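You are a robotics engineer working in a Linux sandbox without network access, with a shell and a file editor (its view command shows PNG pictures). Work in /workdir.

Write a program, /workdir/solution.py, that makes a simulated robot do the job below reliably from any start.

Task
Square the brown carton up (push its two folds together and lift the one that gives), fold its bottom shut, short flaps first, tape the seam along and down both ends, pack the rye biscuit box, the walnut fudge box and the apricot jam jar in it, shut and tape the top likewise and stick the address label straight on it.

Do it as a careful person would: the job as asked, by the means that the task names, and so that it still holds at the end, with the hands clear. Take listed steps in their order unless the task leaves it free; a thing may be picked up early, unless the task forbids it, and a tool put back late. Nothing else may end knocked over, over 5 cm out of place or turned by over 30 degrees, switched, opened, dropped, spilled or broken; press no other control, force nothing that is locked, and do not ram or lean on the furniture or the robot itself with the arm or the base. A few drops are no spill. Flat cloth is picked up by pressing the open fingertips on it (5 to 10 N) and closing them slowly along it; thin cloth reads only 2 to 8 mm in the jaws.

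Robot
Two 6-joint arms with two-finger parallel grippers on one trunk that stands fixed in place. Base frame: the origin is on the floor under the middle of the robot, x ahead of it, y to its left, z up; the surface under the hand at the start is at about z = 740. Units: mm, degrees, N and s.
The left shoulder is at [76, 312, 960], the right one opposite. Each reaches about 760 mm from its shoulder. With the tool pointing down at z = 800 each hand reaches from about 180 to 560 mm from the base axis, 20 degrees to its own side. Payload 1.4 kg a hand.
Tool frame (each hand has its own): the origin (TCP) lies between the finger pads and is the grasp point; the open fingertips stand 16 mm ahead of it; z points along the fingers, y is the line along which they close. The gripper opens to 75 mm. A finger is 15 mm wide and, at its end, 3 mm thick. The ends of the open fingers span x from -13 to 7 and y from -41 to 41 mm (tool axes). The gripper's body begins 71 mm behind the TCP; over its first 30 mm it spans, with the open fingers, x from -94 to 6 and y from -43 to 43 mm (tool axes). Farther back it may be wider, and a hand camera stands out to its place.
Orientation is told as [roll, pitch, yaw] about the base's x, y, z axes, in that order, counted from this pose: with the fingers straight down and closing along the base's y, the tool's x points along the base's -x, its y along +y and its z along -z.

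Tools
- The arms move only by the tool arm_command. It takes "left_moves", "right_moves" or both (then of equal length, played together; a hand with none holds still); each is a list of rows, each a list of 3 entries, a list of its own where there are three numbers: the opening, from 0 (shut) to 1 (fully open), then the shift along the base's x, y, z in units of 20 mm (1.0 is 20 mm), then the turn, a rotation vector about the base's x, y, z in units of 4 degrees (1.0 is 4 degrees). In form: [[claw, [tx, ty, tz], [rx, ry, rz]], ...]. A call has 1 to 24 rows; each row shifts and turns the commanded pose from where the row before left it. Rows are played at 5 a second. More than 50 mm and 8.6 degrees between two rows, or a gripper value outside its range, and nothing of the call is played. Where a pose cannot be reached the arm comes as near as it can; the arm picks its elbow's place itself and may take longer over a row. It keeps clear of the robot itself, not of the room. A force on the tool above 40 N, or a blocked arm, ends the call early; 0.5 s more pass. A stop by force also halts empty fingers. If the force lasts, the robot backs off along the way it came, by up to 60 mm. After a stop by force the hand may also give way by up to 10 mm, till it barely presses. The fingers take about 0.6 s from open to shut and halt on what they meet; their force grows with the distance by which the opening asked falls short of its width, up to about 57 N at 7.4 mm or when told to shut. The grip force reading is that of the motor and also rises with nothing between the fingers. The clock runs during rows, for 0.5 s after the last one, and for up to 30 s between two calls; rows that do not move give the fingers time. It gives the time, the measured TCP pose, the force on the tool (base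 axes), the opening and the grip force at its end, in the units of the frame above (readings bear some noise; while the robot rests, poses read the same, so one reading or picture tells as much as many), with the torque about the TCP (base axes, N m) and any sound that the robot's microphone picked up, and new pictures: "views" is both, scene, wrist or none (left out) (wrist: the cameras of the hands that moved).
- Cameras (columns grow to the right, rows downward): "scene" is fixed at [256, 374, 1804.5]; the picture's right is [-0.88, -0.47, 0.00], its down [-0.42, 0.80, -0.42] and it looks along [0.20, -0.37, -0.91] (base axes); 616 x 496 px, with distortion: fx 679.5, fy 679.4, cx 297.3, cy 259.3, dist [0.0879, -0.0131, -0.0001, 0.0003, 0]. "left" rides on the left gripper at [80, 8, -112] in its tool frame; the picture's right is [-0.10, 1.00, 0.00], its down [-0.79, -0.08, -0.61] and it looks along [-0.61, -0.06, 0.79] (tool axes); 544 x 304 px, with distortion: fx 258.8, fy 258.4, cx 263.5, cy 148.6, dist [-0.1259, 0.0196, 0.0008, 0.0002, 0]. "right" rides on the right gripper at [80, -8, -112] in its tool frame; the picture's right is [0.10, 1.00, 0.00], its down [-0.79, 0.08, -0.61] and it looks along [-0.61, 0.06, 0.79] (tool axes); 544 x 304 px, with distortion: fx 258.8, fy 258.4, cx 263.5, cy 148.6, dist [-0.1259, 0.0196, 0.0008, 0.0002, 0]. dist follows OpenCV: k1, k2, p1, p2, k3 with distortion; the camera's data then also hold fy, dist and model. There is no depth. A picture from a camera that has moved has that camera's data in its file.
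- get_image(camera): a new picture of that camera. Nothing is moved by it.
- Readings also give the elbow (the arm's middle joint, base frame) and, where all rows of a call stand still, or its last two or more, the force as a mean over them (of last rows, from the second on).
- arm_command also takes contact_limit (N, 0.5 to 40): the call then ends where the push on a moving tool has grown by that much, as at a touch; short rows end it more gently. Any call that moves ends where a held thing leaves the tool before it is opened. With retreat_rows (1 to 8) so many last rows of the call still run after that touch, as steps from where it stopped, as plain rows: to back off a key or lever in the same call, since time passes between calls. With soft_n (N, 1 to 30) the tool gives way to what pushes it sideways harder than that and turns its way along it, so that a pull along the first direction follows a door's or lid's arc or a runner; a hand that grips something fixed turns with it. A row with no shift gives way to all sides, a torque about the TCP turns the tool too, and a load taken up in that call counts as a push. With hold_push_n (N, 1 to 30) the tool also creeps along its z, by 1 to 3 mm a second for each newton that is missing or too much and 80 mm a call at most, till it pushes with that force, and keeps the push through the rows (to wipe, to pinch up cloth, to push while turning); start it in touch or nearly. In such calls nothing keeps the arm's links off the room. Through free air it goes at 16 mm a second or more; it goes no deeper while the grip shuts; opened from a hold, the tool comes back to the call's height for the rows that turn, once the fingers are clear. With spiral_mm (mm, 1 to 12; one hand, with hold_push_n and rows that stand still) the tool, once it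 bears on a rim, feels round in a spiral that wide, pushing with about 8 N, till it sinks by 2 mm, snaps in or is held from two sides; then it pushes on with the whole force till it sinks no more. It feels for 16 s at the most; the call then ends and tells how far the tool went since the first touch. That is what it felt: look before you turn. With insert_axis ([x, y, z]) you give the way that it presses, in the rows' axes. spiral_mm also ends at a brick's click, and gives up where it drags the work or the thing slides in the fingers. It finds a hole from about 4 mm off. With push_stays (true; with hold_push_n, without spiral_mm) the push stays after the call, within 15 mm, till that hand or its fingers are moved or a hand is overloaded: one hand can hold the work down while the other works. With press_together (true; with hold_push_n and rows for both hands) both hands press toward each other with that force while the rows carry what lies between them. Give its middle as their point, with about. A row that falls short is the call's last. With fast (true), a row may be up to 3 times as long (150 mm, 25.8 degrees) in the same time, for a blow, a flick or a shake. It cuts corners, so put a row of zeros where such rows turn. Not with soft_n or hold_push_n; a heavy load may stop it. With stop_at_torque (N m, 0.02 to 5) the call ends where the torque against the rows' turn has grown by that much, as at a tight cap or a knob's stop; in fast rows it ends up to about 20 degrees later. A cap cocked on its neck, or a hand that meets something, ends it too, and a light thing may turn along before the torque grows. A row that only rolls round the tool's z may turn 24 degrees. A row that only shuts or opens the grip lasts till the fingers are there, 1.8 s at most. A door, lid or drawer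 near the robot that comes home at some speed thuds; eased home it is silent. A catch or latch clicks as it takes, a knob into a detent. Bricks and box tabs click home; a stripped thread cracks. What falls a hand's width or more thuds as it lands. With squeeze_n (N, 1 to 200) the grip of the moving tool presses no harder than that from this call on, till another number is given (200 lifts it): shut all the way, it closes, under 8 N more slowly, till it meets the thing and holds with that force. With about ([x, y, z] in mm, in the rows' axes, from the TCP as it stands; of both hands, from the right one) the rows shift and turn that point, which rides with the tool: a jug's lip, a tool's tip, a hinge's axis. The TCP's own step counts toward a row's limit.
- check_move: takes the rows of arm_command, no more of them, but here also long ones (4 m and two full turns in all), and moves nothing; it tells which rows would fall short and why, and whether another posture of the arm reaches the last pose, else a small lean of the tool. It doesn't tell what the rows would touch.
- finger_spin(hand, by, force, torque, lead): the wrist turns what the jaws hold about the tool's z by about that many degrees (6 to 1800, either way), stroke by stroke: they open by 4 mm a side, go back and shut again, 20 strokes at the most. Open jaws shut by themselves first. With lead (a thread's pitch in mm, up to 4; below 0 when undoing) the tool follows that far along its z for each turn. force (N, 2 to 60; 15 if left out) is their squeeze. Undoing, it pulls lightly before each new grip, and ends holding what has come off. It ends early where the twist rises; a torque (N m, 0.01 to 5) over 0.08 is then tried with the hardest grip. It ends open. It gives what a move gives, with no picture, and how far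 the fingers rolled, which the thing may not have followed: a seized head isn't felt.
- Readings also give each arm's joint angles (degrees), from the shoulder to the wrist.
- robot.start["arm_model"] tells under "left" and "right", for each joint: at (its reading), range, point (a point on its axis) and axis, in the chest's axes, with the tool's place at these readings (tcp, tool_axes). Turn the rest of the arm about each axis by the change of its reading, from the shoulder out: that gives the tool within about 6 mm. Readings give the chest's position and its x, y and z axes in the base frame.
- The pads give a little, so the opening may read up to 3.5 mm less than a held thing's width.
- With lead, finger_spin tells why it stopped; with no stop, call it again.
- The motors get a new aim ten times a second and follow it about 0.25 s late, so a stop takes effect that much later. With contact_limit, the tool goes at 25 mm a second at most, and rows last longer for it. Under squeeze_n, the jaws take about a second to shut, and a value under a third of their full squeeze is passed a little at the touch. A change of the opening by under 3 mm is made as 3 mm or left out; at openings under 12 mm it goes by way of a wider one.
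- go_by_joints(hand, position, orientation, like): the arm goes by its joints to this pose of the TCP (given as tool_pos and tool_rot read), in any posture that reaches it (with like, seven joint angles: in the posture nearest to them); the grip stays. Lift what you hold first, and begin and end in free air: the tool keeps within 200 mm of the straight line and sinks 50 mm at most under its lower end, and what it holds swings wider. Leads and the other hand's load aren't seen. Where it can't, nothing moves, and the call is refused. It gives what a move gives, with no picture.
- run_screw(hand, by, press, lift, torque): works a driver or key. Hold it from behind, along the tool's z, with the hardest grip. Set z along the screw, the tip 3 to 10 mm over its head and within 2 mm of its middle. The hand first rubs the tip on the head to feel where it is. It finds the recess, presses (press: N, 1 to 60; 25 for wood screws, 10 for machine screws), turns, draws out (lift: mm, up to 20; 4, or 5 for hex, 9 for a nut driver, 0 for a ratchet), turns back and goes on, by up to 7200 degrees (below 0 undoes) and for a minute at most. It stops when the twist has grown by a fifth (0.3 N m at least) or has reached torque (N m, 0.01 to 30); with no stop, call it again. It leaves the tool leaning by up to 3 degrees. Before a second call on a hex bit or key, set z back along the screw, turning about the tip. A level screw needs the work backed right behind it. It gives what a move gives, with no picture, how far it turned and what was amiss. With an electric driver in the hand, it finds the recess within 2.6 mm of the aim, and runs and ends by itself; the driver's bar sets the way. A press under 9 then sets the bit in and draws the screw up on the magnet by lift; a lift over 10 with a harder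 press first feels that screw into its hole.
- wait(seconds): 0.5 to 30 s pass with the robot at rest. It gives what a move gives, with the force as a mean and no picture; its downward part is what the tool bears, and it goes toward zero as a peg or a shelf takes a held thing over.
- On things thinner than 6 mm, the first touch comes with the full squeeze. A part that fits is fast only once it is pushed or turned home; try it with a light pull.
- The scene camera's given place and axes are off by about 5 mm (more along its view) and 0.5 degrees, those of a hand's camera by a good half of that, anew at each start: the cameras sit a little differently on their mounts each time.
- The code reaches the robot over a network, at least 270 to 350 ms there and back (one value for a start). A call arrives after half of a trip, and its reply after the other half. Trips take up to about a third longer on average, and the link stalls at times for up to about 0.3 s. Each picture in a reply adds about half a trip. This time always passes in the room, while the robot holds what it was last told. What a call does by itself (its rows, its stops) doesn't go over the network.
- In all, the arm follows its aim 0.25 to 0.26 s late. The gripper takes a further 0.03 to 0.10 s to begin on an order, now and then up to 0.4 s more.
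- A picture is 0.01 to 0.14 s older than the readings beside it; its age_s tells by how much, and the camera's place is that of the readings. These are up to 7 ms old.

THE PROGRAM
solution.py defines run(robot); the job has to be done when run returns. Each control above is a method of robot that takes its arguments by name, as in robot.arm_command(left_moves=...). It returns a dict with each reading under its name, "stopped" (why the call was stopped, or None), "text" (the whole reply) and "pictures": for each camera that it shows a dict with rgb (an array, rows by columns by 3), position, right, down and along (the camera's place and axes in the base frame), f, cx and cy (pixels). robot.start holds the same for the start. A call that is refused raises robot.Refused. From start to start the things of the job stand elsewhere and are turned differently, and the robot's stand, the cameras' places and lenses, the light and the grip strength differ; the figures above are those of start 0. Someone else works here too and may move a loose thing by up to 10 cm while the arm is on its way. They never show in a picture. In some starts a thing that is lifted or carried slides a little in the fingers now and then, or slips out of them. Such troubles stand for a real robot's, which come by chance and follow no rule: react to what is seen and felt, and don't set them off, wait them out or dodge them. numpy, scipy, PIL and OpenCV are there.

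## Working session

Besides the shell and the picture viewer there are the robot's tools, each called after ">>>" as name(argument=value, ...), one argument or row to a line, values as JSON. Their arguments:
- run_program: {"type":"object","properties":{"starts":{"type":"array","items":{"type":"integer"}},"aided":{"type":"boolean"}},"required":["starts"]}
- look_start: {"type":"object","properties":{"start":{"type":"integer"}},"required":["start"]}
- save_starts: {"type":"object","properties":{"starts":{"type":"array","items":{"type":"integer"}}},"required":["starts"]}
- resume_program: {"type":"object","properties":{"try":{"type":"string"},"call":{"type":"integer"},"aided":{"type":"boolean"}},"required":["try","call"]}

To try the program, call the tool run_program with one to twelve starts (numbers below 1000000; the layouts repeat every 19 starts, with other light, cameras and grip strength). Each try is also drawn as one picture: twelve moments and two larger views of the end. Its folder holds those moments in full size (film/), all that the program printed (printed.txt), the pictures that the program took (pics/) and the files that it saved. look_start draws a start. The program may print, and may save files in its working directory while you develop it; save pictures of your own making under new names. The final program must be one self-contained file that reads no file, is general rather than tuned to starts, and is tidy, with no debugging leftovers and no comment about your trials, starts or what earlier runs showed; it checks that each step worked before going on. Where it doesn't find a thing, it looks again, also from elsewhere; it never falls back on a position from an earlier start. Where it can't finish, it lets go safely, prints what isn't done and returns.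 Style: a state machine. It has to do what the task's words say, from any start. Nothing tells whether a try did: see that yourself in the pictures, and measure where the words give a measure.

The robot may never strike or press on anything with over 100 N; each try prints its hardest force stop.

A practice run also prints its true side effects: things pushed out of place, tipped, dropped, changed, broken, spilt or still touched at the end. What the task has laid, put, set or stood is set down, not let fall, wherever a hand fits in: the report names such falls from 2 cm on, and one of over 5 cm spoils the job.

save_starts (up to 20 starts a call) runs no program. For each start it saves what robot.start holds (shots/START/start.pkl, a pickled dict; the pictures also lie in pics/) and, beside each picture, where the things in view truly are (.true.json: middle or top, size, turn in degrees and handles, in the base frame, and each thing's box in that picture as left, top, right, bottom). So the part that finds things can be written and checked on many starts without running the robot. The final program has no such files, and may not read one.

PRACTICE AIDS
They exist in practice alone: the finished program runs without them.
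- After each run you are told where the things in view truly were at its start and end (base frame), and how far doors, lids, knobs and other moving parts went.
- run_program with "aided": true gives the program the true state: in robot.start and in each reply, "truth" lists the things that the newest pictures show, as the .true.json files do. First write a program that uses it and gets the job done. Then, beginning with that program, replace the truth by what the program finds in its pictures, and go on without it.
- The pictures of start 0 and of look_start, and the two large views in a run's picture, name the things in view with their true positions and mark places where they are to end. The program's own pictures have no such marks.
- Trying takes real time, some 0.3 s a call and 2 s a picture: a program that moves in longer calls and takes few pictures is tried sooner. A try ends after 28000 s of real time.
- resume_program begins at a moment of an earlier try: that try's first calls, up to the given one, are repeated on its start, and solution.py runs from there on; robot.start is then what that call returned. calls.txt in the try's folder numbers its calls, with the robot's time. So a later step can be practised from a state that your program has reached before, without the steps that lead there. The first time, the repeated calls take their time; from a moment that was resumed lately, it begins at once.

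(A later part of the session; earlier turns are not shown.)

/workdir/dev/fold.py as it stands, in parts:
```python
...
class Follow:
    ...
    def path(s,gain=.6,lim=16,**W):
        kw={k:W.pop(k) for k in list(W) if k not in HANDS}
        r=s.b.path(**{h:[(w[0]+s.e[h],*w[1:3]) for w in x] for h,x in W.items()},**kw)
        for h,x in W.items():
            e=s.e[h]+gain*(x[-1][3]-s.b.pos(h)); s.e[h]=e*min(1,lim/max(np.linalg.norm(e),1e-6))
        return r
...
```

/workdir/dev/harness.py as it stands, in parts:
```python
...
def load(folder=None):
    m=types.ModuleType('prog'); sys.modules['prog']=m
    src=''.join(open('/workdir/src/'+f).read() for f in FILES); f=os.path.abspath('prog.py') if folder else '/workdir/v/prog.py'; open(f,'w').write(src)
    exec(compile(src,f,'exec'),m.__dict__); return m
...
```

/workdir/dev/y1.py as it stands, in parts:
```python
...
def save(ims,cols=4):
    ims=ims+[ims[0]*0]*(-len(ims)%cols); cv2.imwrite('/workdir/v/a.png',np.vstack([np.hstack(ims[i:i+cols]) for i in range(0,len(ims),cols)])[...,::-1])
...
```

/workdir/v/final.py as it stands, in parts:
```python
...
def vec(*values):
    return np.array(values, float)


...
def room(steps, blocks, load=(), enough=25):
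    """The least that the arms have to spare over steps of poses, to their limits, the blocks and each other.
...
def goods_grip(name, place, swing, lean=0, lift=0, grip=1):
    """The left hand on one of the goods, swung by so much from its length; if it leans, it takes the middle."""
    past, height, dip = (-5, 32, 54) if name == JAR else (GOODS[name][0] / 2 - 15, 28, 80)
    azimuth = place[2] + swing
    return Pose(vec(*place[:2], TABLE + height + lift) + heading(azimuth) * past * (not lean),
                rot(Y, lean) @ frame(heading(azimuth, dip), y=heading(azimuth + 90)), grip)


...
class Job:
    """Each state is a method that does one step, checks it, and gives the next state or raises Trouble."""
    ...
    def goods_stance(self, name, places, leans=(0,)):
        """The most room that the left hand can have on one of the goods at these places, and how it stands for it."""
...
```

```bash
cd /workdir; sed -n 1,180p src/d_job.py
```

```text
# ---------------------------------------------------------------- the job

THINGS = ('flat carton', 'feeder', 'gun', RYE, FUDGE, JAR)
CARTONS = ('flat carton', 'lying carton', 'bottom', 'carton on end', 'top')
UNKNOWN = [block((400, 0, 780), (600, 1400, 80)), block((700, 0, 900), (300, 900, 400))]
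# Where a hand's camera looks from and at, counted from the things on its side, and the roll of its wrist.
VIEWS = (((60, 60, 330), (0, 50, 0), 0), ((-130, 110, 300), (20, 0, 0), 80), ((90, -110, 280), (0, 0, 0), -50),
         ((-60, -100, 300), (0, 40, 0), -90), ((30, 90, 260), (-20, -90, 0), 60), ((110, 20, 250), (-20, -20, 0), 0))
# The same in the base frame, for the left hand, as long as a thing is missing.
FURTHER_VIEWS = (((400, 450, 1060), (430, 460, 740)), ((330, 80, 1080), (650, -30, 820)),
                 ((300, 340, 1050), (320, 360, 740)), ((470, 330, 1050), (540, 340, 740)),
                 ((370, 530, 1050), (430, 570, 740)))
# Where a hand's camera looks from to find one thing again, counted from that thing.
EYES = {'left': ((-70, 40, 265), (40, -60, 295), (-110, 120, 245)),
        'right': ((-30, 20, 295), (-110, -60, 265), (40, 90, 285))}
# The heights at which the left and the right fingers meet the folds, try by try.
FOLD_HEIGHTS = ((3.2, 7.6), (3.2, 9), (4.4, 7.6), (3.2, 6.2), (4.4, 9.3), (2.6, 5))
FLAT_OUTLINE = np.array([(u, v, 0) for u, v in product(np.linspace(-101, 251, 30), np.linspace(-128, 128, 22))
                         if abs(u - 75) == 176 or abs(v) == 128])
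SCOOP_DIPS = (42, 50)
SLIDES = range(0, 151, 30)
SLIDE_ERROR = vec(0, 12, -4)  # a slid carton may stay this far toward the edge of the right hand's reach
# The roller's place along the seam and over it, the gun's lean, and its push along the seam and upward.
TAPE_START = ((-116, -48, 12, 9, 1), (-116, -30, 12, 9, 1), (-116, -5, 12, 9, 2), (-116, 12, 12, 7, 3),
              (-112, 23, 10, 3, 1), (-103, 21, 8, 2), (-96, 14, 6, 2, -7), (-55, 14, 5, 2, -8), (-15, 14, 5, 2, -8))
TAPE_END = ((20, 14, 15, 1, -7), (55, 14, 30, 1, -7), (85, 14, 45, 1, -6), (104, 14, 54, 1, -6),
            (118, 12, 57, 0, -5), (131, 2, 59), (131, -10, 59), (116, -16, 59, -7), (116, -36, 59, -7))
TAPE_CUT = ((116, -56, 59, -7), (116, -56, 48, -6), (116, -56, 38, -5), (117, -56, 30, -5))
# The left hand's way into the carton for each of the goods: along the seam, across it, height, dip and lean.
WAYS_IN = {name: [(s, across * part, z, dip, lean * part) for s, z, dip, part in (
    (-5, 985, 72, 0), (-5, 950, 78, 0), (-8, 900, 80, .3), (-12, 860, 80, .6), (-16, 820, 80, 1), (-16, 777, 80, 1))]
    for name, across, lean in ((RYE, 34, 12), (FUDGE, -30, -12))}
WAYS_IN[JAR] = [(-40, 0, 975, 60), (-42, 0, 930, 60), (-60, 0, 905, 60),
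                (-62, 0, 860, 59), (-62, 0, 820, 55), (-62, 0, 777, 54)]

TASKS = ('square the carton up', 'fold and tape the bottom', *(f'pack the {name}' for name in GOODS),
         'fold and tape the top', 'put the tape gun back', 'stick the label on')
CARTON_STATES = ('make_room', 'square', 'overbend', 'stand_up', 'place_carton', 'true_up', 'spread', 'fold_short',
                 'fold_long', 'refold', 'hold_flaps', 'check_seam', 'turn_over', 'set_upright')
# Where the job takes up again when a state has failed, if not with that same state.
RETRY = {**dict.fromkeys(CARTON_STATES, 'find_carton'), 'tape': 'regrip_gun', 'pack': 'put_goods_back',
         'lay_label': 'find_label', 'press_label': 'find_label'}
MOST_FAILURES, MOST_VISITS = 4, 20


class Job:
    """Each state is a method that does one step, checks it, and gives the next state or raises Trouble."""

    def __init__(self, robot):
        self.arms = Arms(robot)
        self.world = World(self.arms)
        self.state, self.failed, self.end = 'survey', None, 'bottom'
        self.todo, self.tries = list(TASKS), Counter()
        self.scene = View('scene', robot.start['pictures']['scene'], {}, [])
        self.parks = {hand: self.choose_park(hand) for hand in HANDS}
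        self.leaflet, self.place, self.settled = None, None, False
        self.gun_home, self.gun_rest, self.taped, self.picked_at = None, None, False, None

    def run(self):
        while self.state != 'done':
            self.step()
        print('Not done: ' + '; '.join(self.todo) if self.todo else 'The parcel is packed, taped and labelled.')

    def step(self):
        self.tries['begun', self.state] += 1
        if self.tries['begun', self.state] > MOST_VISITS:
            self.state = 'stop'
        try:
            self.state = getattr(self, self.state)()
        except (Trouble, self.arms.robot.Refused) as trouble:
            print(f'{self.state}: {trouble}')
            self.tries['failed', self.state, self.end] += 1
            self.failed, self.state = self.state, 'done' if self.state == 'stop' else 'recover'

    def tick(self, task):
        self.todo = [each for each in self.todo if each != task]

    # ------------------------------------------------------------ moving and looking

    def travel(self, hand, pose, *but, **options):
        self.arms.travel(hand, pose, self.world.blocks(*but), **options)

    def choose_park(self, hand):
        """A place at the side from which the arm hides little from the scene camera."""
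        side = SIDE[hand]
        rays = np.array([(x, y, TABLE) for x in range(250, 700, 50) for y in range(-450, 451, 50)]) - self.scene.eye
        parks = [Pose(vec(x, y * side, 955), rot(Z, yaw * side) @ DOWN, 1)
                 for x, y, yaw in ((270, 520, 45), (200, 560, 60), (110, 580, 80), (20, 580, 98))]
        return min(parks, key=lambda park: (self.scene.cast(rays, arm_blocks(hand, park, 10))[0] >= 0).sum())

    def park(self, *hands):
        for hand in hands:
            if norm(self.arms.goal(hand).p - self.parks[hand].p) > 30:
                self.travel(hand, self.parks[hand])

    def viewpoint(self, hand, eye, target, wrist=0, grip=1):
        """A free pose that shows the target from about there, with the wrist rolled about as asked."""
        best, blocks = (-np.inf, None), self.world.blocks()
        for share in (0, .2, .4, .7):
            poses = [looking(hand, eye + (vec(380, 260 * SIDE[hand], 1050) - eye) * share, target, roll)
                     for roll in range(0, 360, 15)]
            q, spare = map(np.array, zip(*(solve(hand, pose.p, pose.R) for pose in poses)))
            free = (spare > 3) & (self.arms.clearance(hand, q, grip, blocks).min(1) > 25)
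            score = np.where(free, -np.abs(q[:, 5] - wrist) - 75 * share, -np.inf)
            if score.max() > best[0]:
                best = (score.max(), poses[score.argmax()]._replace(grip=grip))
        return best[1]

    def view_from(self, hand, eye, target, wrist=0):
        pose = self.viewpoint(hand, eye, target, wrist)
        if pose is not None:
            self.travel(hand, pose)
        return self.world.shoot(hand)

    def look(self, name, spread, views):
        """Finds a thing again that has shifted by about the spread, or else farther.

        Gives the share of its edges that shows there, or 0 if that is too little.
        """
        world = self.world
        start, before = world.belief(), world[name]
        best = (0, 0, start, False)
        found_within = np.maximum(spread, np.resize((9, 9, 5, 0, 0, 0, 0, 0), len(spread)))
        for width, first in product((1, 2, None), range(len(views))):
            if best[3]:
                break
            world.believe(start)
            if width:
                world.loosen(name, np.multiply(spread, width))
            elif not world.locate(views[first], name, found_within):
                continue
            for view in views[first + (not width):] + views[:first]:
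                world.observe(view, [name])
            found, count = world.count_edges(name, views)
            score = (found - .2 * count) * (1 if width else .85)
            if score > best[0] and found > .3 * count:
                likely = not width or (np.abs(world[name] - before) < 2 * width * np.add(spread, .3))[:3].all()
                best = (score, found / count, world.belief(), likely and found > .42 * count)
        world.believe(best[2])
        return best[1]

    def check_there(self, name, *hands):
        """Makes sure that nobody has moved a thing while the hands were on their way."""
        world, views = self.world, self.shots('scene', *hands)
        before, place, spread = world.belief(), world[name], np.full(len(world[name]), 2)
        world.loosen(name, spread)
        found, count = world.count_edges(name, views)
        if found < .35 * count - 3:
            seen = self.look(name, spread, views)
            self.tries['hidden', self.state, name] += not seen
            if norm((world[name] - place)[:2]) > 12 if seen else self.tries['hidden', self.state, name] < 3:
                raise Trouble(f'the {name} is not where it was')
        world.believe(before)

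    def tell_carton(self, guesses, views):
        """Takes the one of the guesses (name, state, spread) that shows best, and gives the state that follows."""
        world = self.world
        start, best = world.belief(), (0, None, None)
        for name, state, spread in guesses:
            world.forget(*CARTONS)
            world.put(name, state, 1)
            share = self.look(name, spread, views)
            if share > best[0] and not (name == 'lying carton' and world[name][3] < 14):
                best = (share, name, world[name])
            world.believe(start)
        world.forget(*CARTONS)
        _, name, state = best
        if name is None:
            raise Trouble('the carton is not to be seen')
        world.put(name, state, 1)
        if name == 'lying carton':
            return 'overbend' if state[3] < 70 else 'stand_up'
        if name not in RIM:
            return 'make_room' if name == 'flat carton' else 'set_upright'
        self.end = name
        return 'turn_over' if name == 'bottom' and TASKS[1] not in self.todo else 'place_carton'

    def shots(self, *cameras):
```

```bash
cd /workdir; sed -n 326,374p src/d_job.py; echo ......; sed -n 998,1134p src/d_job.py
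```

```text
            for goal in best[1] + self.arms.random.normal(size=(count, 3)) * (50, 35, 14) * spread:
                best = max(best, (merit(goal), tuple(goal)))
        return vec(*best[1])

    def clear_goods(self, poses, blocks):
        """Slides those of the goods away that would be too near to the left hand's poses or to the blocks."""
        middles, radii = balls('left', np.array([solve('left', pose.p, pose.R)[0] for pose in poses]), 0)
        for name in sorted(GOODS, key=lambda name: self.world[name][0]):
            def spare(place, name=name):
                own = MODELS[name](*place)
                return min((distances(middles, own) - radii).min(), distances(scatter(blocks), own).min()) - 8

            if spare(self.world[name]) < 4:
                self.shift_goods(name, spare)

    def make_room(self):
        """Draws the flat carton to where both hands fit beside its folds, with the goods out of the way."""
        arms, world = self.arms, self.world
        place = world['flat carton']
        if self.tries['drawn', 'flat'] >= 5 or min(self.squeezing_stance(place)[0], self.later_room(place) + 3) > 8:
            return 'square'
        self.tries['drawn', 'flat'] += 1
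        with world.without(*GOODS):
            self.place = goal = self.roomier_place(place)
            sleeve = Sleeve(*goal, *self.squeezing_stance(goal)[1:])
            slide = max(SLIDES, key=lambda shift: min(self.sliding_room(goal, shift), 10) + shift / 100)
        swept = [b for at in np.linspace(place, goal, 4)[1:] for b in MODELS['flat carton'](*at)]
        self.clear_goods([sleeve.finger('left', -112, z) for z in (3, 30)],
                         swept + lying_carton(*(goal + sleeve.u * slide), 135, 0))
        if norm(goal - place) < 8:
            return 'square'
        shifts = {hand: Sleeve(*goal).on_top(hand) - Sleeve(*place).on_top(hand) for hand in HANDS}
        press = {hand: -Z * (5 + 9 * norm(shifts[hand]) / max(map(norm, shifts.values()))) for hand in HANDS}
        drag = {hand: press[hand] + .5 * norm(press[hand]) * at_most(shifts[hand] / 10, 1) for hand in HANDS}
        stance = self.stance(lambda *stance: [Sleeve(*at, *stance).pressing(0, drag) for at in (place, goal)])[1:]
        way = [Sleeve(*at, *stance) for at in np.linspace(place, goal, 5)]
        for hand, pose in way[0].pressing(30).items():
            self.travel(hand, pose)
        self.check_there('flat carton', *HANDS)
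        arms.together([way[0].pressing(0), way[0].pressing(0, press)], step=6)
        arms.together([sleeve.pressing(0, drag) for sleeve in way], step=8, swing=3, learn=1)
        arms.trim = {hand: trim * (1, 1, 0) for hand, trim in arms.trim.items()}
        arms.together([way[-1].pressing(0, drag)], step=8)
        arms.untrim()
        arms.together([way[-1].pressing(0, press), way[-1].pressing(0), way[-1].pressing(90)], step=12)
        world.put('flat carton', goal, 1)
        self.look_at_flat((15, 15, 5))
        return 'make_room'

......
        self.swing_over((rim, s, 843), (goal, 0, 838), 900)
        return self.leave_upright(goal)

    def goods_stance(self, name, places, leans=(0,)):
        """The most room that the left hand can have on one of the goods at these places, and how it stands for it."""
        blocks = self.world.blocks(name)

        def merit(swing, lean):
            azimuth = wrap(places[0][2] + swing)
            steps = [{'left': goods_grip(name, place, swing, lean, lift)} for place in places for lift in (0, 80)]
            return room(steps, blocks, enough=15) - abs(azimuth + 10) / 45 - lean / 15 - (lean * sin(azimuth)) ** 2 / 50

        swings = np.arange(-90, 91, 15) - places[0][2] if name == JAR else (0, 180)
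        return max((merit(*stance), *stance) for stance in product(swings, leans))

    def grip_goods(self, name, *stance):
        """Comes down on one of the goods and takes it; gives its place."""
        arms, world, place = self.arms, self.world, self.world[name]
        self.travel('left', goods_grip(name, place, *stance, 80))
        if not self.look(name, (4, 4, 3), self.shots('left', 'scene')):
            self.look_for(name)
            self.travel('left', goods_grip(name, place, *stance, 80))
        off = vec(*(world[name] - place)[:2], 0 if name == JAR else wrap(world[name][2] - place[2], 180))
        if norm(off) > 15:
            raise Trouble(f'the {name} is not where it was')
        place = place + off
        arms.move(left=goods_grip(name, place, *stance, 45), step=15, learn=.8)
        if arms.move(left=goods_grip(name, place, *stance), step=5, contact_limit=10):
            raise Trouble(f'the fingers came down on the {name}')
        arms.jaws('left', 0, squeeze_n=30)
        self.check_held(name)
        return place

    def check_held(self, name):
        if not -10 < self.arms.gap('left') - GOODS[name][1] < 12:
            raise Trouble(f'the {name} is not in the fingers')

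    def shift_goods(self, name, spare):
        """Takes one of the goods just over the table to a free place nearby, where spare(place) is ample."""
        arms, start = self.arms, self.look_for(name)
        blocks = self.world.blocks(name) + [PLATFORM]

        def merit(shift):
            clear = [distances(scatter(MODELS[name](*at)), blocks).min() for at in np.linspace(start, start + shift, 5)]
            least = min(spare(start + shift), clear[-1] - 12, start[0] + shift[0] - self.table_edge() - 20, 15)
            if least > -5:
                least = min(least, self.goods_stance(name, [start + shift])[0] + 6)
            return least - norm(shift) / 30 - 5 * max(min(clear[0] - 2, 10) - min(clear), 0)

        shift = max(product(range(-30, 91, 30), range(0, 181, 30), (0,) if name == JAR else (-25, 0, 25)), key=merit)
        _, *stance = self.goods_stance(name, [start, start + shift], (0, 6, 12, 20, 30))
        start = self.grip_goods(name, *stance)
        arms.move(left=[goods_grip(name, at, *stance, 10, 0) for at in (start, start + shift)], step=12, learn=.6)
        self.world.put(name, start + shift, 1)
        arms.move(left=goods_grip(name, start + shift, *stance, 0, 0), step=5)
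        self.check_held(name)
        arms.jaws('left', 1)
        arms.shift('left', Z * 80, step=15)

    def lies_inside(self, name):
        """Whether the colour of one of the goods shows where it belongs in the carton."""
        rim = self.rim()
        self.travel('left', rim.inside(60, 0, 990, 70)._replace(grip=1))
        view = self.world.shoot('left')
        self.world.aim(view)
        s, o = WAYS_IN[name][-1][:2]
        spots = [rim.at(s + along, o + across, -68) for along in range(-20, 31, 4) for across in range(-32, 33, 4)]
        return view.share(COLOURS[name], np.array([spots]))[0] > (.3 if name == JAR else .05)

    def next_goods(self):
        return next((name for name in GOODS if f'pack the {name}' in self.todo), None)

    def pick_goods(self):
        """Lifts the next of the goods, unless it has slipped into the carton."""
        arms, name = self.arms, self.next_goods()
        if name is None:
            return 'fold_short'
        self.park('right')
        if self.tries['lifted', name] and self.lies_inside(name):
            return self.packed(name)
        spare, *stance = self.goods_stance(name, [self.look_for(name)])
        if spare < 0 and self.tries['shifted', name] < 2:
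            self.tries['shifted', name] += 1
            self.shift_goods(name, lambda place: 15)
            return 'pick_goods'
        place = self.grip_goods(name, *stance)
        self.picked_at = hand = goods_grip(name, place, *stance, 0, 0)
        arms.load['left'] = [(*((vec(*place[:2], TABLE + 20) + heading(place[2]) * along - hand.p) @ hand.R), 34)
                             for along in ((0,) if name == JAR else (-35, 0, 35))]
        arms.move(left=goods_grip(name, place, *stance, 90, 0), step=15)
        self.tries['lifted', name] += 1
        return 'pack'

    def pack(self):
        """Sets what the left hand holds down in the carton."""
        arms, name = self.arms, self.next_goods()
        way = [self.rim().inside(*step) for step in WAYS_IN[name]]
        self.travel('left', way[0], name, step=25)
        self.check_there('top')
        arms.move(left=way[:-2], step=12, learn=.7)
        for along in (0, 9, -7):
            down = [pose._replace(p=pose.p + self.rim().a * along) for pose in way[-2:]]
            arms.move(left=down, step=5, contact_limit=16)
            height = arms.pose('left').p[2] - way[-1].p[2]
            if height < 18:
                break
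        if height > 45:
            raise Trouble(f'the {name} does not go in')
        self.check_held(name)
        arms.jaws('left', (arms.gap('left') + 10) / OPENING)
        arms.load['left'] = ()
        arms.move(left=[pose for pose in way[::-1] if pose.p[2] > arms.pose('left').p[2] - 15], step=15)
        return self.packed(name)

    def set_goods_down(self):
        arms, spot = self.arms, self.picked_at
        self.travel('left', spot._replace(p=spot.p + Z * 70), self.next_goods())
        arms.move(left=spot._replace(p=spot.p + Z * 30), step=10, learn=.8)
        arms.move(left=spot, step=5, contact_limit=14)
        arms.jaws('left', 1)
        arms.load['left'] = ()
        arms.shift('left', Z * 80, step=15)

    def put_goods_back(self):
        """Frees the left hand, so that the carton can be found and drawn back to its place."""
        if not self.arms.load['left']:
            return 'pick_goods'
        self.set_goods_down()
        return 'find_carton'

    def packed(self, name):
        self.world.forget(name)
        self.tick(f'pack the {name}')
        return 'pick_goods'

    # ------------------------------------------------------------ labelling
```

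```bash
cd /workdir; tail -45 runs/149_start164/calls.txt | cut -c1-220; ls runs/149_start164/pics | tail -30; grep -n "def goods_grip" -A14 src/c_poses.py; grep -n "def room" -A32 src/*.py; sed -n 183,198p src/d_job.py
```

```text
295 717.7 s get_image
296 723.3 s arm_command
297 723.6 s get_image
298 724.1 s get_image
299 730.8 s arm_command
300 731.1 s get_image
301 731.6 s get_image
302 737.9 s arm_command
303 739.4 s arm_command
304 741.1 s arm_command
305 743.2 s arm_command
306 747.7 s arm_command
307 748.1 s get_image
308 748.6 s get_image
309 749.9 s arm_command
310 750.2 s get_image
311 750.7 s get_image
312 752.8 s arm_command
313 754.4 s arm_command
314 756.7 s arm_command
315 758.8 s arm_command
316 759.1 s get_image
317 759.6 s get_image
318 761.0 s arm_command
319 761.4 s get_image
320 761.9 s get_image
321 763.9 s arm_command
322 765.5 s arm_command
323 767.8 s arm_command
324 769.7 s arm_command
325 770.0 s get_image
326 770.5 s get_image
327 772.2 s arm_command
328 773.8 s arm_command
329 776.1 s arm_command
330 778.0 s arm_command
331 778.3 s get_image
332 778.8 s get_image
333 780.5 s arm_command
334 782.2 s arm_command
335 784.5 s arm_command
336 785.9 s arm_command
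337 787.6 s arm_command
338 788.6 s arm_command
339 791.7 s arm_command
336_scene.json
336_scene.png
338_left.json
338_left.png
339_scene.json
339_scene.png
345_left.json
345_left.png
346_scene.json
346_scene.png
348_left.json
348_left.png
349_scene.json
349_scene.png
354_left.json
354_left.png
355_scene.json
355_scene.png
357_left.json
357_left.png
358_scene.json
358_scene.png
363_left.json
363_left.png
364_scene.json
364_scene.png
369_left.json
369_left.png
370_scene.json
370_scene.png
56:def goods_grip(name, place, swing, lean=0, lift=0, grip=1):
57-    """The left hand on one of the goods, swung by so much from its length; if it leans, it takes the middle."""
58-    past, height, dip = (-5, 32, 54) if name == JAR else (GOODS[name][0] / 2 - 15, 28, 80)
59-    azimuth = place[2] + swing
60-    return Pose(vec(*place[:2], TABLE + height + lift) + heading(azimuth) * past * (not lean),
61-                rot(Y, lean) @ frame(heading(azimuth, dip), y=heading(azimuth + 90)), grip)
62-
63-
64-class Sleeve:
65-    """The carton while it lies: u runs from its left fold to the right one, v away from the robot."""
66-
67-    def __init__(self, x, y, yaw, along=0, tilts=((0, 30), (0, 30))):
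68-        self.u, self.v = heading(yaw), heading(yaw + 90)
69-        self.origin = vec(x, y, TABLE) + self.v * along
70-        self.upright = rot(Z, yaw + 90) @ DOWN
src/a_arms.py:253:def room(steps, blocks, load=(), enough=25):
src/a_arms.py-254-    """The least that the arms have to spare over steps of poses, to their limits, the blocks and each other.
src/a_arms.py-255-
src/a_arms.py-256-    The load is the right hand's.
src/a_arms.py-257-    """
src/a_arms.py-258-    least, covers = enough, {}
src/a_arms.py-259-    for hand in HANDS:
src/a_arms.py-260-        rows = [i for i, step in enumerate(steps) if hand in step]
src/a_arms.py-261-        if rows:
src/a_arms.py-262-            q, spare = zip(*(solve(hand, *steps[i][hand][:2]) for i in rows))
src/a_arms.py-263-            grip = max(steps[i][hand].grip or 0 for i in rows)
src/a_arms.py-264-            middles, radii = balls(hand, np.array(q), grip, load if hand == 'right' else ())
src/a_arms.py-265-            covers[hand] = (np.array(rows), middles, radii)
src/a_arms.py-266-            stretch = 1.5 * (min(angles[2] for angles in q) - STRETCHED)
src/a_arms.py-267-            least = min(least, 2 * min(spare), stretch, (distances(middles, blocks + BODY) - radii).min(),
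src/a_arms.py-268-                        (middles[..., 2] - radii)[:, FINGER_BALLS:].min() - TABLE)
src/a_arms.py-269-    if len(covers) == 2:
src/a_arms.py-270-        _, *both = np.intersect1d(covers['left'][0], covers['right'][0], return_indices=True)
src/a_arms.py-271-        if len(both[0]):
src/a_arms.py-272-            pair = [(middles[rows, FINGER_BALLS:], radii[FINGER_BALLS:])
src/a_arms.py-273-                    for rows, (_, middles, radii) in zip(both, covers.values())]
src/a_arms.py-274-            least = min(least, gaps(*pair).min())
src/a_arms.py-275-    return least
src/a_arms.py-276-
src/a_arms.py-277-
src/a_arms.py-278-def arm_blocks(hand, pose, pad):
src/a_arms.py-279-    """The arm as the cameras see it; the fingers and their base come first."""
src/a_arms.py-280-    blocks = []
src/a_arms.py-281-    for s in (1, -1):
src/a_arms.py-282-        for z, back in ((8, -20), (-8, -38), (-24, -58), (-40, -80), (-60, -95)):
src/a_arms.py-283-            thick = 3 + (24 - z) * .27
src/a_arms.py-284-            mid = ((back + 7) / 2, s * (pose.grip * OPENING + thick) / 2, z)
src/a_arms.py-285-            blocks.append(block(mid, vec(7 - back, thick, 18) + pad))
--
src/d_job.py:303:    def roomier_place(self, place):
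src/d_job.py-304-        """Where the flat carton can be drawn to have more room beside its folds."""
src/d_job.py-305-        blocks = self.world.blocks('flat carton')
src/d_job.py-306-
src/d_job.py-307-        def clear(x, y, yaw):
src/d_job.py-308-            points = vec(x, y, TABLE + 6) + FLAT_OUTLINE @ rot(Z, yaw).T
src/d_job.py-309-            folds = x + min(cos(yaw) * u for u in (-101, 251))
src/d_job.py-310-            return min(distances(points, blocks).min(), points[:, 0].min() - 150, folds - self.table_edge() - 50)
src/d_job.py-311-
src/d_job.py-312-        def merit(goal):
src/d_job.py-313-            if any(clear(*at) < min(at_first + .1 * norm(at - place) - 1, 8) for at in np.linspace(goal, place, 9)):
src/d_job.py-314-                return -np.inf
src/d_job.py-315-            near_flap = goal[0] + 100 * cos(goal[2]) + 145 * sin(goal[2])
src/d_job.py-316-            spare, cost = min(13, near_flap - 175), norm((goal - place) / (30, 30, 12))
src/d_job.py-317-            if spare - cost > best[0]:
src/d_job.py-318-                spare = min(spare, self.squeezing_stance(goal, alongs=(-35, -5, 30), pitches=(0, 25))[0])
src/d_job.py-319-            if spare - cost > best[0]:
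src/d_job.py-320-                spare = min(spare, self.later_room(goal) + 4)
src/d_job.py-321-            return spare - cost
src/d_job.py-322-
src/d_job.py-323-        at_first, best = clear(*place), (-np.inf, tuple(place))
src/d_job.py-324-        best = max((merit(goal), tuple(goal)) for goal in (place, place if self.place is None else self.place))
src/d_job.py-325-        for spread, count in ((1, 200), (.4, 60), (.2, 30)):
src/d_job.py-326-            for goal in best[1] + self.arms.random.normal(size=(count, 3)) * (50, 35, 14) * spread:
src/d_job.py-327-                best = max(best, (merit(goal), tuple(goal)))
src/d_job.py-328-        return vec(*best[1])
src/d_job.py-329-
src/d_job.py-330-    def clear_goods(self, poses, blocks):
src/d_job.py-331-        """Slides those of the goods away that would be too near to the left hand's poses or to the blocks."""
src/d_job.py-332-        middles, radii = balls('left', np.array([solve('left', pose.p, pose.R)[0] for pose in poses]), 0)
src/d_job.py-333-        for name in sorted(GOODS, key=lambda name: self.world[name][0]):
src/d_job.py-334-            def spare(place, name=name):
src/d_job.py-335-                own = MODELS[name](*place)
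    def look_for(self, name):
        """Finds a loose thing again, with a hand from above and with the scene camera."""
        world, hand = self.world, 'left' if name in GOODS else 'right'
        for attempt, eye in enumerate(EYES[hand] * 2):
            aside = heading(self.arms.random.uniform(0, 360)) * 80 * (attempt >= 3)
            middle = vec(*world[name][:2], TABLE + 25) + aside
            if self.look(name, (12, 12, 8), [self.view_from(hand, middle + eye, middle), world.shoot('scene')]):
                return world[name]
            self.park(hand)
            world.locate(world.shoot('scene'), name)
        raise Trouble(f'the {name} is not to be seen')

    def look_at_flat(self, spread):
        if not self.look('flat carton', spread, self.shots('scene', *HANDS)):
            raise Trouble('the flat carton is not to be seen')
```

```bash
cd /workdir; grep -n "def travel" -A60 src/a_arms.py; sed -n 1251,1315p src/d_job.py
```

```text
467:    def travel(self, hand, pose, blocks, step=35):
468-        """Goes to a pose through free air, round the blocks, and notes by how much it missed."""
469-        self.catch_up(hand)
470-        start = self.goal(hand)
471-        pose = within_limits(hand, pose)._replace(grip=start.grip if pose.grip is None else pose.grip)
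472-        if slack(hand, pose) < 0:
473-            raise Trouble(f'the {hand} arm cannot reach its place')
474-        way = self.route(hand, start, pose, blocks)
475-        p, R = chain(hand, np.vstack([np.linspace(a, b, 100) for a, b in zip(way, way[1:])]))[:2]
476-        moves, swings = norm(np.diff(p, axis=0)), norm(turn_of(R[1:] @ R[:-1].transpose(0, 2, 1)))
477-        gone = np.cumsum(np.maximum(moves, 3 * swings))
478-        pace = np.minimum(1, .4 + np.minimum(gone, gone[-1] - gone) / 120)
479-        rows = np.cumsum(np.maximum(moves / step, swings / 7.5) / pace)
480-        picks = np.searchsorted(rows, np.linspace(0, rows[-1], int(rows[-1]) + 2)[1:-1])
481-        track = [Pose(p[i], R[i], pose.grip) for i in (*picks, -1)]
482-        self.untrim(hand)
483-        self.play({hand: track})
484-        if norm(self.pose(hand).p - pose.p) > (45 if self.load[hand] else 25):
485-            raise Blocked(f'the {hand} hand did not get to its place')
486-        self.correct(hand, pose, .9)
487-
488-
    def draw_back(self, hand):
        """Takes the hand off what it works on; what it carries stays in it."""
        arms = self.arms
        arms.untrim(hand)
        p, R, grip, _ = arms.pose(hand)
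        if arms.gap(hand) < 8 and self.failed != 'lay_label':
            arms.load[hand] = ()
        if norm(p - self.parks[hand].p) > 30 and p[2] < 1020:
            back = 0 if arms.load[hand] else -R[:, 2] * 45
            up = Z * np.clip(1020 - p[2], 0, 180 if arms.load[hand] else 70)
            with suppress(Blocked):
                arms.move(**{hand: Pose(p, R, 0 if arms.load[hand] else min(grip + .2, 1))}, rest=2)
            for to in (p + back, p + back + up):
                with suppress(Blocked):
                    arms.move(**{hand: Pose(to, R)}, step=12)

    def recover(self):
        for hand in ('right',) if self.failed in ('fetch_gun', 'tape', 'regrip_gun') else HANDS:
            self.draw_back(hand)
        if self.failed == 'recover' or self.tries['failed', self.failed, self.end] > MOST_FAILURES:
            return 'stop'
        return RETRY.get(self.failed, self.failed)

    def find_carton(self):
        """Finds out whether the carton is flat, lies open or stands, and where."""
        world = self.world
        known = {name: world[name] for name in CARTONS if name in world.slots}
        last = next((known[name] for name in CARTONS if name in world.things),
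                    known.get('lying carton', known['flat carton']))
        self.park(*HANDS)
        world.forget(*CARTONS)
        upright = (14, 14, 5, 4, 3, 3, 8, 3)
        if TASKS[0] in self.todo:
            guesses = [('flat carton', last[:3], (12, 12, 5))]
            guesses += [('lying carton', (*last[:3], angle, 0), (12, 12, 5, 10, 8)) for angle in (30, 60, 88)]
            if self.failed in ('stand_up', 'place_carton'):
                guesses.append(('bottom', (*self.place, 0, 0, 0, 0, 0), upright))
        elif TASKS[1] not in self.todo and not self.tries['seen', 'top']:
            place = known.get('top', self.place)[:3]
            guesses = [('carton on end', place - heading(place[2] + way) * 42 + Z * way, (14, 14, 5))
                       for way in (0, 180)]
            guesses.append(('top', (*place, 0, 0, 0, 0, 0), upright) if self.end == 'top'
                           else ('bottom', known['bottom'], (14, 14, 5, 2, 1, 1, 1, 1)))
        else:
            guesses = [(self.end, (*last[:3], *angles), (14, 14, 6, 6, 12, 12, 10, 10)) for angles in (
                (0, 0, 0, -5, -5), (-20, 0, 0, -5, -5), (0, 45, 45, -5, -5), (0, 88, 88, 50, 50), (0, 90, 90, 88, 88))]
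        middle, views = vec(430, 30, 800), self.shots('scene')
        world.fixed, fixed = world.fixed + [block(middle, (440, 560, 410))], world.fixed
        try:
            views += [self.view_from(hand, middle + vec(-70, 270 * SIDE[hand], 360), middle) for hand in HANDS]
            self.park(*HANDS)
        finally:
            world.fixed = fixed
        return self.tell_carton(guesses, views)

    def stop(self):
        """Sets down what the hands hold, and takes them clear."""
        if self.arms.load['left']:
            self.set_goods_down()
        if self.arms.load['right'] and self.arms.gap('right') > 8:
            self.set_gun_down()
        for hand in HANDS:
            self.draw_back(hand)
        self.park(*HANDS)
        return 'done'
```

```bash
cd /workdir; cat > /tmp/t1.py <<'E'
import sys; sys.path.insert(0,'/workdir/v')
import importlib.util, numpy as np
spec=importlib.util.spec_from_file_location('S','/workdir/v/final.py'); S=importlib.util.module_from_spec(spec); spec.loader.exec_module(S)
import pickle, glob
st=pickle.load(open(sorted(glob.glob('/workdir/shots/*/start.pkl'))[0],'rb'))
class R:
    start=st
    class Refused(Exception): pass
job=S.Job(R())
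job.world.fixed=[]
for yaw in (-60,-40,-20,0,20,40,60,80,100):
    place=S.vec(604,457,yaw)
    print(yaw, [ (round(a,1),b,c) for a,b,c in [job.goods_stance(S.RYE,[place],(l,)) for l in (0,6,12,20,30)]])
E
timeout 100 python /tmp/t1.py; cat dev/dr.sh; ls dev; sed -n 1,60p dev/dry.py 2>/dev/null
```

```text
-60 [(np.float64(-47.5), 180, 0), (np.float64(-85.9), 0, 6), (np.float64(-115.4), 0, 12), (np.float64(-154.9), 0, 20), (np.float64(-203.7), 0, 30)]
-40 [(np.float64(-31.2), 180, 0), (np.float64(-85.7), 0, 6), (np.float64(-114.5), 0, 12), (np.float64(-152.2), 0, 20), (np.float64(-197.6), 0, 30)]
-20 [(np.float64(-49.1), 180, 0), (np.float64(-85.4), 0, 6), (np.float64(-113.6), 0, 12), (np.float64(-149.7), 0, 20), (np.float64(-192.3), 0, 30)]
0 [(np.float64(-92.6), 180, 0), (np.float64(-85.6), 0, 6), (np.float64(-113.5), 0, 12), (np.float64(-149.1), 0, 20), (np.float64(-190.5), 0, 30)]
20 [(np.float64(-107.0), 0, 0), (np.float64(-86.2), 0, 6), (np.float64(-114.4), 0, 12), (np.float64(-149.9), 180, 20), (np.float64(-192.9), 180, 30)]
40 [(np.float64(-74.6), 180, 0), (np.float64(-85.2), 180, 6), (np.float64(-114.1), 180, 12), (np.float64(-151.9), 180, 20), (np.float64(-197.6), 180, 30)]
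60 [(np.float64(-30.9), 180, 0), (np.float64(-85.5), 180, 6), (np.float64(-115.0), 180, 12), (np.float64(-154.5), 180, 20), (np.float64(-203.5), 180, 30)]
80 [(np.float64(-36.2), 180, 0), (np.float64(-85.8), 180, 6), (np.float64(-115.8), 180, 12), (np.float64(-156.4), 180, 20), (np.float64(-207.5), 180, 30)]
100 [(np.float64(-53.1), 180, 0), (np.float64(-85.9), 180, 6), (np.float64(-115.9), 180, 12), (np.float64(-156.5), 180, 20), (np.float64(-207.6), 180, 30)]
f(){ sed 's/fold_[a-z]*:([^)]*)([-0-9]*, .l., .fing., .arm., [0-9]*)//g; s/put_gun_down:([^)]*)([^)]*table[^)]*)//g; s/tape:([^)]*)([^)]*body., .body[^)]*)//g' | tr -d "'" | sed 's/, /,/g; s/  */ /g' | cut -c1-700; }
timeout 560 python dry.py "$1" $3 > /tmp/d1.txt 2>&1 &
timeout 560 python dry.py "$2" $3 > /tmp/d2.txt 2>&1; wait; cat /tmp/d1.txt /tmp/d2.txt | f
__pycache__
bench.py
build.sh
cal1.py
cal2.py
cal3.py
cam.py
camerr.py
col.py
colr.py
crop.py
dr.sh
dry.py
e.py
ed.py
exp1.py
fake.py
film.py
fitk.py
flap.py
fold.py
gs.py
gun.py
harness.py
kin.py
lay.pkl
lay.py
layouts.py
lib.py
mklay.py
p.py
pinch.py
plan.py
probe.py
refit.py
res.sh
rf0.pkl
rf1.pkl
ro.py
s0.txt
s1.txt
see.py
sheet.py
sq.py
sq2.py
srch.py
stub.py
stub_aided.py
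surv.py
t.py
t1.py
tab.py
tab2.py
turn.py
vw.py
x1.py
x2.py
x3.py
x4.py
x_fold.py
y1.py
y10.py
y11.py
y12.py
y13.py
y14.py
y2.py
y3.py
y4.py
y5.py
y6.py
y7.py
y8.py
y9.py
z.py
from y8 import *
# dry run of the moves with the truth for eyes
def dry(n,until,verbose=False):
    j=laid(n); start=j.world['flat carton']; r=j.arms.robot; j.parks={h:j.choose_park(h) for h in HANDS}; j.settled=True; j.state='make_room'; j.park(*HANDS); out=[]
    j.fold_gives=lambda s,h:[j.arms.together([s.beside(7,h),s.squeezed(9,30,h),s.squeezed(32,16,h)])]; j.tell_carton=lambda g,v:(j.world.forget('flat carton'),j.world.put(*g[1]),'overbend')[2] if j.state=='square' else (j.world.put(*g[0]),setattr(j,'end','top'),'place_carton')[2]; j.check_held=lambda n:None; G=[None]; gg=j.grip_goods; j.grip_goods=lambda n,*a:(G.__setitem__(0,n),out.append(n[0]+I(j.world[n])+str(a[1])) if j.state!='pick_goods' or j.tries['shifted',n] else 0,gg(n,*a))[2]; j.look=lambda *a,**k:True; j.shots=lambda *a:[]; j.look_at_roller=lambda:np.zeros(3); j.world.shoot=lambda c:None; w=[None]; r.r['text']='heard rip'; j.check_there=lambda *a:None; j.lies_inside=lambda n:True; j.shows_paper=lambda *a:True; j.world.observe=lambda *a,**k:None
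    j.arms.gap=lambda h:max(r.r[h+'_finger_gap'],22 if 'gun' in j.state and h=='right' else 52 if j.state in ('pack','pick_goods') and h=='left' else 0 if 'label' in j.state else 2.5)
    pose=j.arms.pose; j.arms.pose=lambda h:pose(h)._replace(p=pose(h).p+Z*3.5*(j.state=='overbend'))
    def hook(x):
        A=j.arms; old=A.reply; A.reply=x; st={h:A.pose(h) for h in HANDS}; A.reply=old; B={k:b for k,b in things(j).items() if 'carton' not in k and k not in RIM and not (k=='gun' and 'gun' in j.state) and k!='label' and not (k=='feeder' and j.state=='take_label') and k!=G[0]}
        ld=dict(A.load); A.load['left']=(); s,c=rate(j,[st],B,ld['right']); A.load.update(ld); w[0]=[min(w[0][0],(s[0],*s[2:],r.rows)),min(w[0][1],(c[0],*c[2:],r.rows))]
    r.hook=hook
    for _ in range(60):
        if j.state=='done' or j.state in until: break
        st=j.state; G[0]=None; w[0]=[(99,),(99,)]; t=time.time()
        try: j.step()
        except Trouble as e: out.append(f'{st} TROUBLE {e}'); break
        j.taped=True
        if j.state=='recover': break
        if verbose or w[0][0][0]<2 or w[0][1][0]<3: out.append(f'{st}:{w[0][0]}{w[0][1]}')
    out.append(I(j.world['flat carton']-start)); return j,out
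if __name__=='__main__':
    for n in eval(sys.argv[1]):
        j,o=dry(n,sys.argv[2:]); print(n,len(j.todo),j.place,j.arms.robot.rows,*o,*[k[0]+I(j.world[k]) for k in GOODS if (abs(j.world[k]-laid(n).world[k])>1).any()],flush=True)
```

```bash
cd /workdir; python - <<'E'
from PIL import Image
import glob
fs=sorted(glob.glob('runs/149_start164/pics/*_left.png'))
print([f.split('/')[-1] for f in fs[-14:]])
ims=[Image.open(f) for f in fs[-12:]]
W,H=408,228
out=Image.new('RGB',(W*3,H*4))
for i,im in enumerate(ims): out.paste(im.resize((W,H)),((i%3)*W,(i//3)*H))
out.save('v/a.png')
E
```

```text
['286_left.png', '305_left.png', '309_left.png', '320_left.png', '325_left.png', '332_left.png', '335_left.png', '338_left.png', '345_left.png', '348_left.png', '354_left.png', '357_left.png', '363_left.png', '369_left.png']
```

View /workdir/v/a.png

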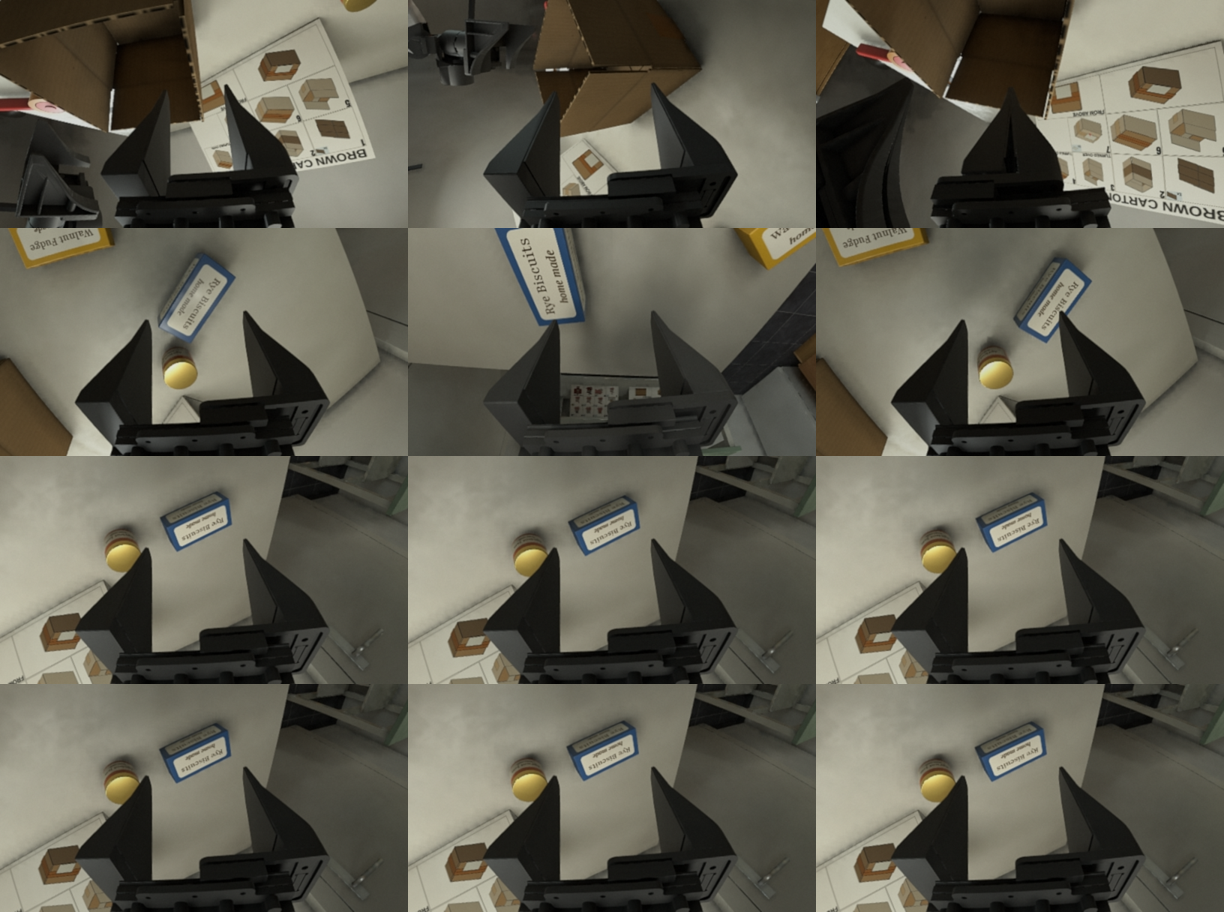

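```bash
cd /workdir; cat > /tmp/t1.py <<'E'
import sys; sys.path.insert(0,'/workdir/v')
import importlib.util, numpy as np
spec=importlib.util.spec_from_file_location('S','/workdir/v/final.py'); S=importlib.util.module_from_spec(spec); spec.loader.exec_module(S)
import pickle, glob
st=pickle.load(open(sorted(glob.glob('/workdir/shots/*/start.pkl'))[0],'rb'))
class R:
    start=st
    class Refused(Exception): pass
job=S.Job(R())
job.world.fixed=[]
for xy in ((604,457),(650,450),(680,350),(560,560),(450,620)):
  for yaw in (-60,-30,0,30,60,90):
    place=S.vec(*xy,yaw)
    def rm(l):
        return max(S.room([{'left': S.goods_grip(S.RYE, place, sw, l, lift)} for lift in (0, 80)],[],enough=15) for sw in (0,180))
    print(xy,yaw, [int(rm(l)) for l in (0,-6,-12,-20,-30,-40)])
E
timeout 100 python /tmp/t1.py; cat dev/y8.py | head -30; cat dev/fake.py | head -50; grep -n "^GOODS\|^STRETCHED\|^PLATFORM" src/*.py
```

```text
(604, 457) -60 [-44, -27, -8, 15, 15, 15]
(604, 457) -30 [-27, -27, -12, 15, 15, 15]
(604, 457) 0 [-88, -27, -15, 15, 15, 15]
(604, 457) 30 [-93, -27, -15, 15, 15, 15]
(604, 457) 60 [-28, -27, -14, 15, 15, 15]
(604, 457) 90 [-42, -27, -8, 15, 15, 15]
(650, 450) -60 [-92, -74, -45, -27, 15, 15]
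(650, 450) -30 [-68, -74, -44, -27, 15, 15]
(650, 450) 0 [-93, -77, -47, -27, 15, 15]
(650, 450) 30 [-89, -77, -47, -27, 15, 15]
(650, 450) 60 [-69, -74, -44, -27, 15, 15]
(650, 450) 90 [-93, -74, -45, -27, 15, 15]
(680, 350) -60 [-99, -89, -58, -27, 15, 15]
(680, 350) -30 [-78, -88, -57, -27, 15, 15]
(680, 350) 0 [-114, -91, -61, -27, 15, 15]
(680, 350) 30 [-73, -88, -61, -27, 15, 15]
(680, 350) 60 [-92, -89, -58, -27, 15, 15]
(680, 350) 90 [-117, -89, -59, -27, 15, 15]
(560, 560) -60 [-51, -27, -14, 15, 15, 15]
(560, 560) -30 [-27, -27, -11, 15, 15, 15]
(560, 560) 0 [-63, -27, -22, 15, 15, 15]
(560, 560) 30 [-103, -27, -27, 15, 15, 15]
(560, 560) 60 [-52, -27, -27, 15, 15, 15]
(560, 560) 90 [-29, -27, -11, 15, 15, 15]
(450, 620) -60 [15, 15, 15, 15, 15, 15]
(450, 620) -30 [15, 15, 15, 15, 15, 15]
(450, 620) 0 [-27, 15, 15, 15, 15, 15]
(450, 620) 30 [-33, 15, 15, 15, 15, 15]
(450, 620) 60 [-31, 15, 15, 15, 15, 15]
(450, 620) 90 [-12, 15, 15, 15, 15, 15]
from y1 import *
PART=['tip']*2+['fing']*14+['body']*9+['neck']*3+['stalk']*3+['cam']
def rate(j,steps,blocks,load=()):
    """least slack and clearance, with the part"""
    A=j.arms; A.load['right']=load; worst=[(99,)]*2
    for i,st in enumerate(steps):
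        for h,p in st.items():
            q,s=solve(h,p.p,p.R); o=st.get(OTHER[h],Pose(vec(250,-560*SIDE[h],955),DOWN,1))
            m,r=balls(h,q,p.grip,A.load[h]); m2,r2=balls(OTHER[h],solve(OTHER[h],o.p,o.R)[0],o.grip,A.load[OTHER[h]])
            c={'arm':(norm(m[0][:,None]-m2[0])-r2).min(1)-r,'body':distances(m[0],BODY)-r,'table':np.where(np.arange(len(r))<6,99,m[0][:,2]-740-r)}
            for k,b in blocks.items(): c[k]=distances(m[0],b)-r
            names=PART+['gun']*len(A.load[h])+['wrist']*3+['fore']*7+['upper']*7
            worst[0]=min(worst[0],(round(s),i,h[0],int(np.minimum(q-LIMITS[:,0],LIMITS[:,1]-q).argmin())+1))
            for k,v in c.items(): worst[1]=min(worst[1],(round(v.min()),i,h[0],names[v.argmin()],k[:6]))
    A.load['right']=(); return worst
def things(j,*but): return {**{k:MODELS[k](*j.world[k]) for k in j.world.things if k not in but},'leaflet':j.world.fixed}
if __name__=='__main__':
  for n in range(19):
    j=laid(n); W=j.world; x,y,yaw=W['flat carton']; B=things(j,'flat carton'); s=Sleeve(x,y,yaw); S=np.clip(y+100-40,0,150)
    st=[s.squeezed(a,f) for a,f in ((2,0),(2,12),(10,12),(22,6),(45,3))]+[{'left':s.left(S-100,6),'right':s.astride(90,S)},{'right':s.astride(135,S,8)}]
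    H=s.origin+s.v*(15-53)+s.u*(S+13)+Z*153
    print(n,W['flat carton'],rate(j,st,B),'|',rate(j,[{'right':flap_pinch(H,yaw+90,45,1)},{'right':flap_pinch(H-Z*35-s.v*16,yaw+90,45,1)},{'right':flap_pinch(H-Z*12-s.v*39,yaw+90,45,1)}],B),H)
"""a robot that does as told, for dry runs"""
import pickle,numpy as np
from scipy.spatial.transform import Rotation as Rot
class Fake:
    class Refused(Exception): pass
    def __init__(s,n,pic=None):
        s.start=pickle.load(open(f'/workdir/shots/{n}/start.pkl','rb')); s.r=dict(s.start); s.r['text']=''; s.pic=pic; s.rows=0; s.calls=0; s.hook=None
    def arm_command(s,**kw):
        s.r=dict(s.r); s.calls+=1; n=max(len(kw.get(h+'_moves',[])) for h in ('left','right')); assert 1<=n<=24
        for i in range(n):
            for h in ('left','right'):
                if h+'_moves' not in kw: continue
                g,t,w=kw[h+'_moves'][i]; assert 0<=g<=1 and np.linalg.norm(t)<=2.5 and np.linalg.norm(w)<=2.15,(g,t,w)
                s.r[h+'_tool_pos']=np.array(s.r[h+'_tool_pos'])+20*np.array(t); s.r[h+'_finger_gap']=75*g
                s.r[h+'_tool_rot']=(Rot.from_rotvec(np.radians(4*np.array(w)))*Rot.from_euler('xyz',s.r[h+'_tool_rot'],degrees=True)).as_euler('xyz',degrees=True)
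            s.rows+=1
            if s.hook: s.hook(s.r)
        return s.r
    def wait(s,seconds): return s.r
    def get_image(s,camera): return {'pictures':{camera:s.start['pictures'][camera]}}
src/a_arms.py:142:STRETCHED = 32  # with the elbow's angle below this, the joints' friction reads as a great force
src/a_arms.py:147:PLATFORM = block((-80, 0, 435), (450, 860, 870))
src/b_eyes.py:229:GOODS = {'rye biscuit box': (115, 55, 40), 'walnut fudge box': (105, 52, 36), 'apricot jam jar': (54, 54, 50)}
```

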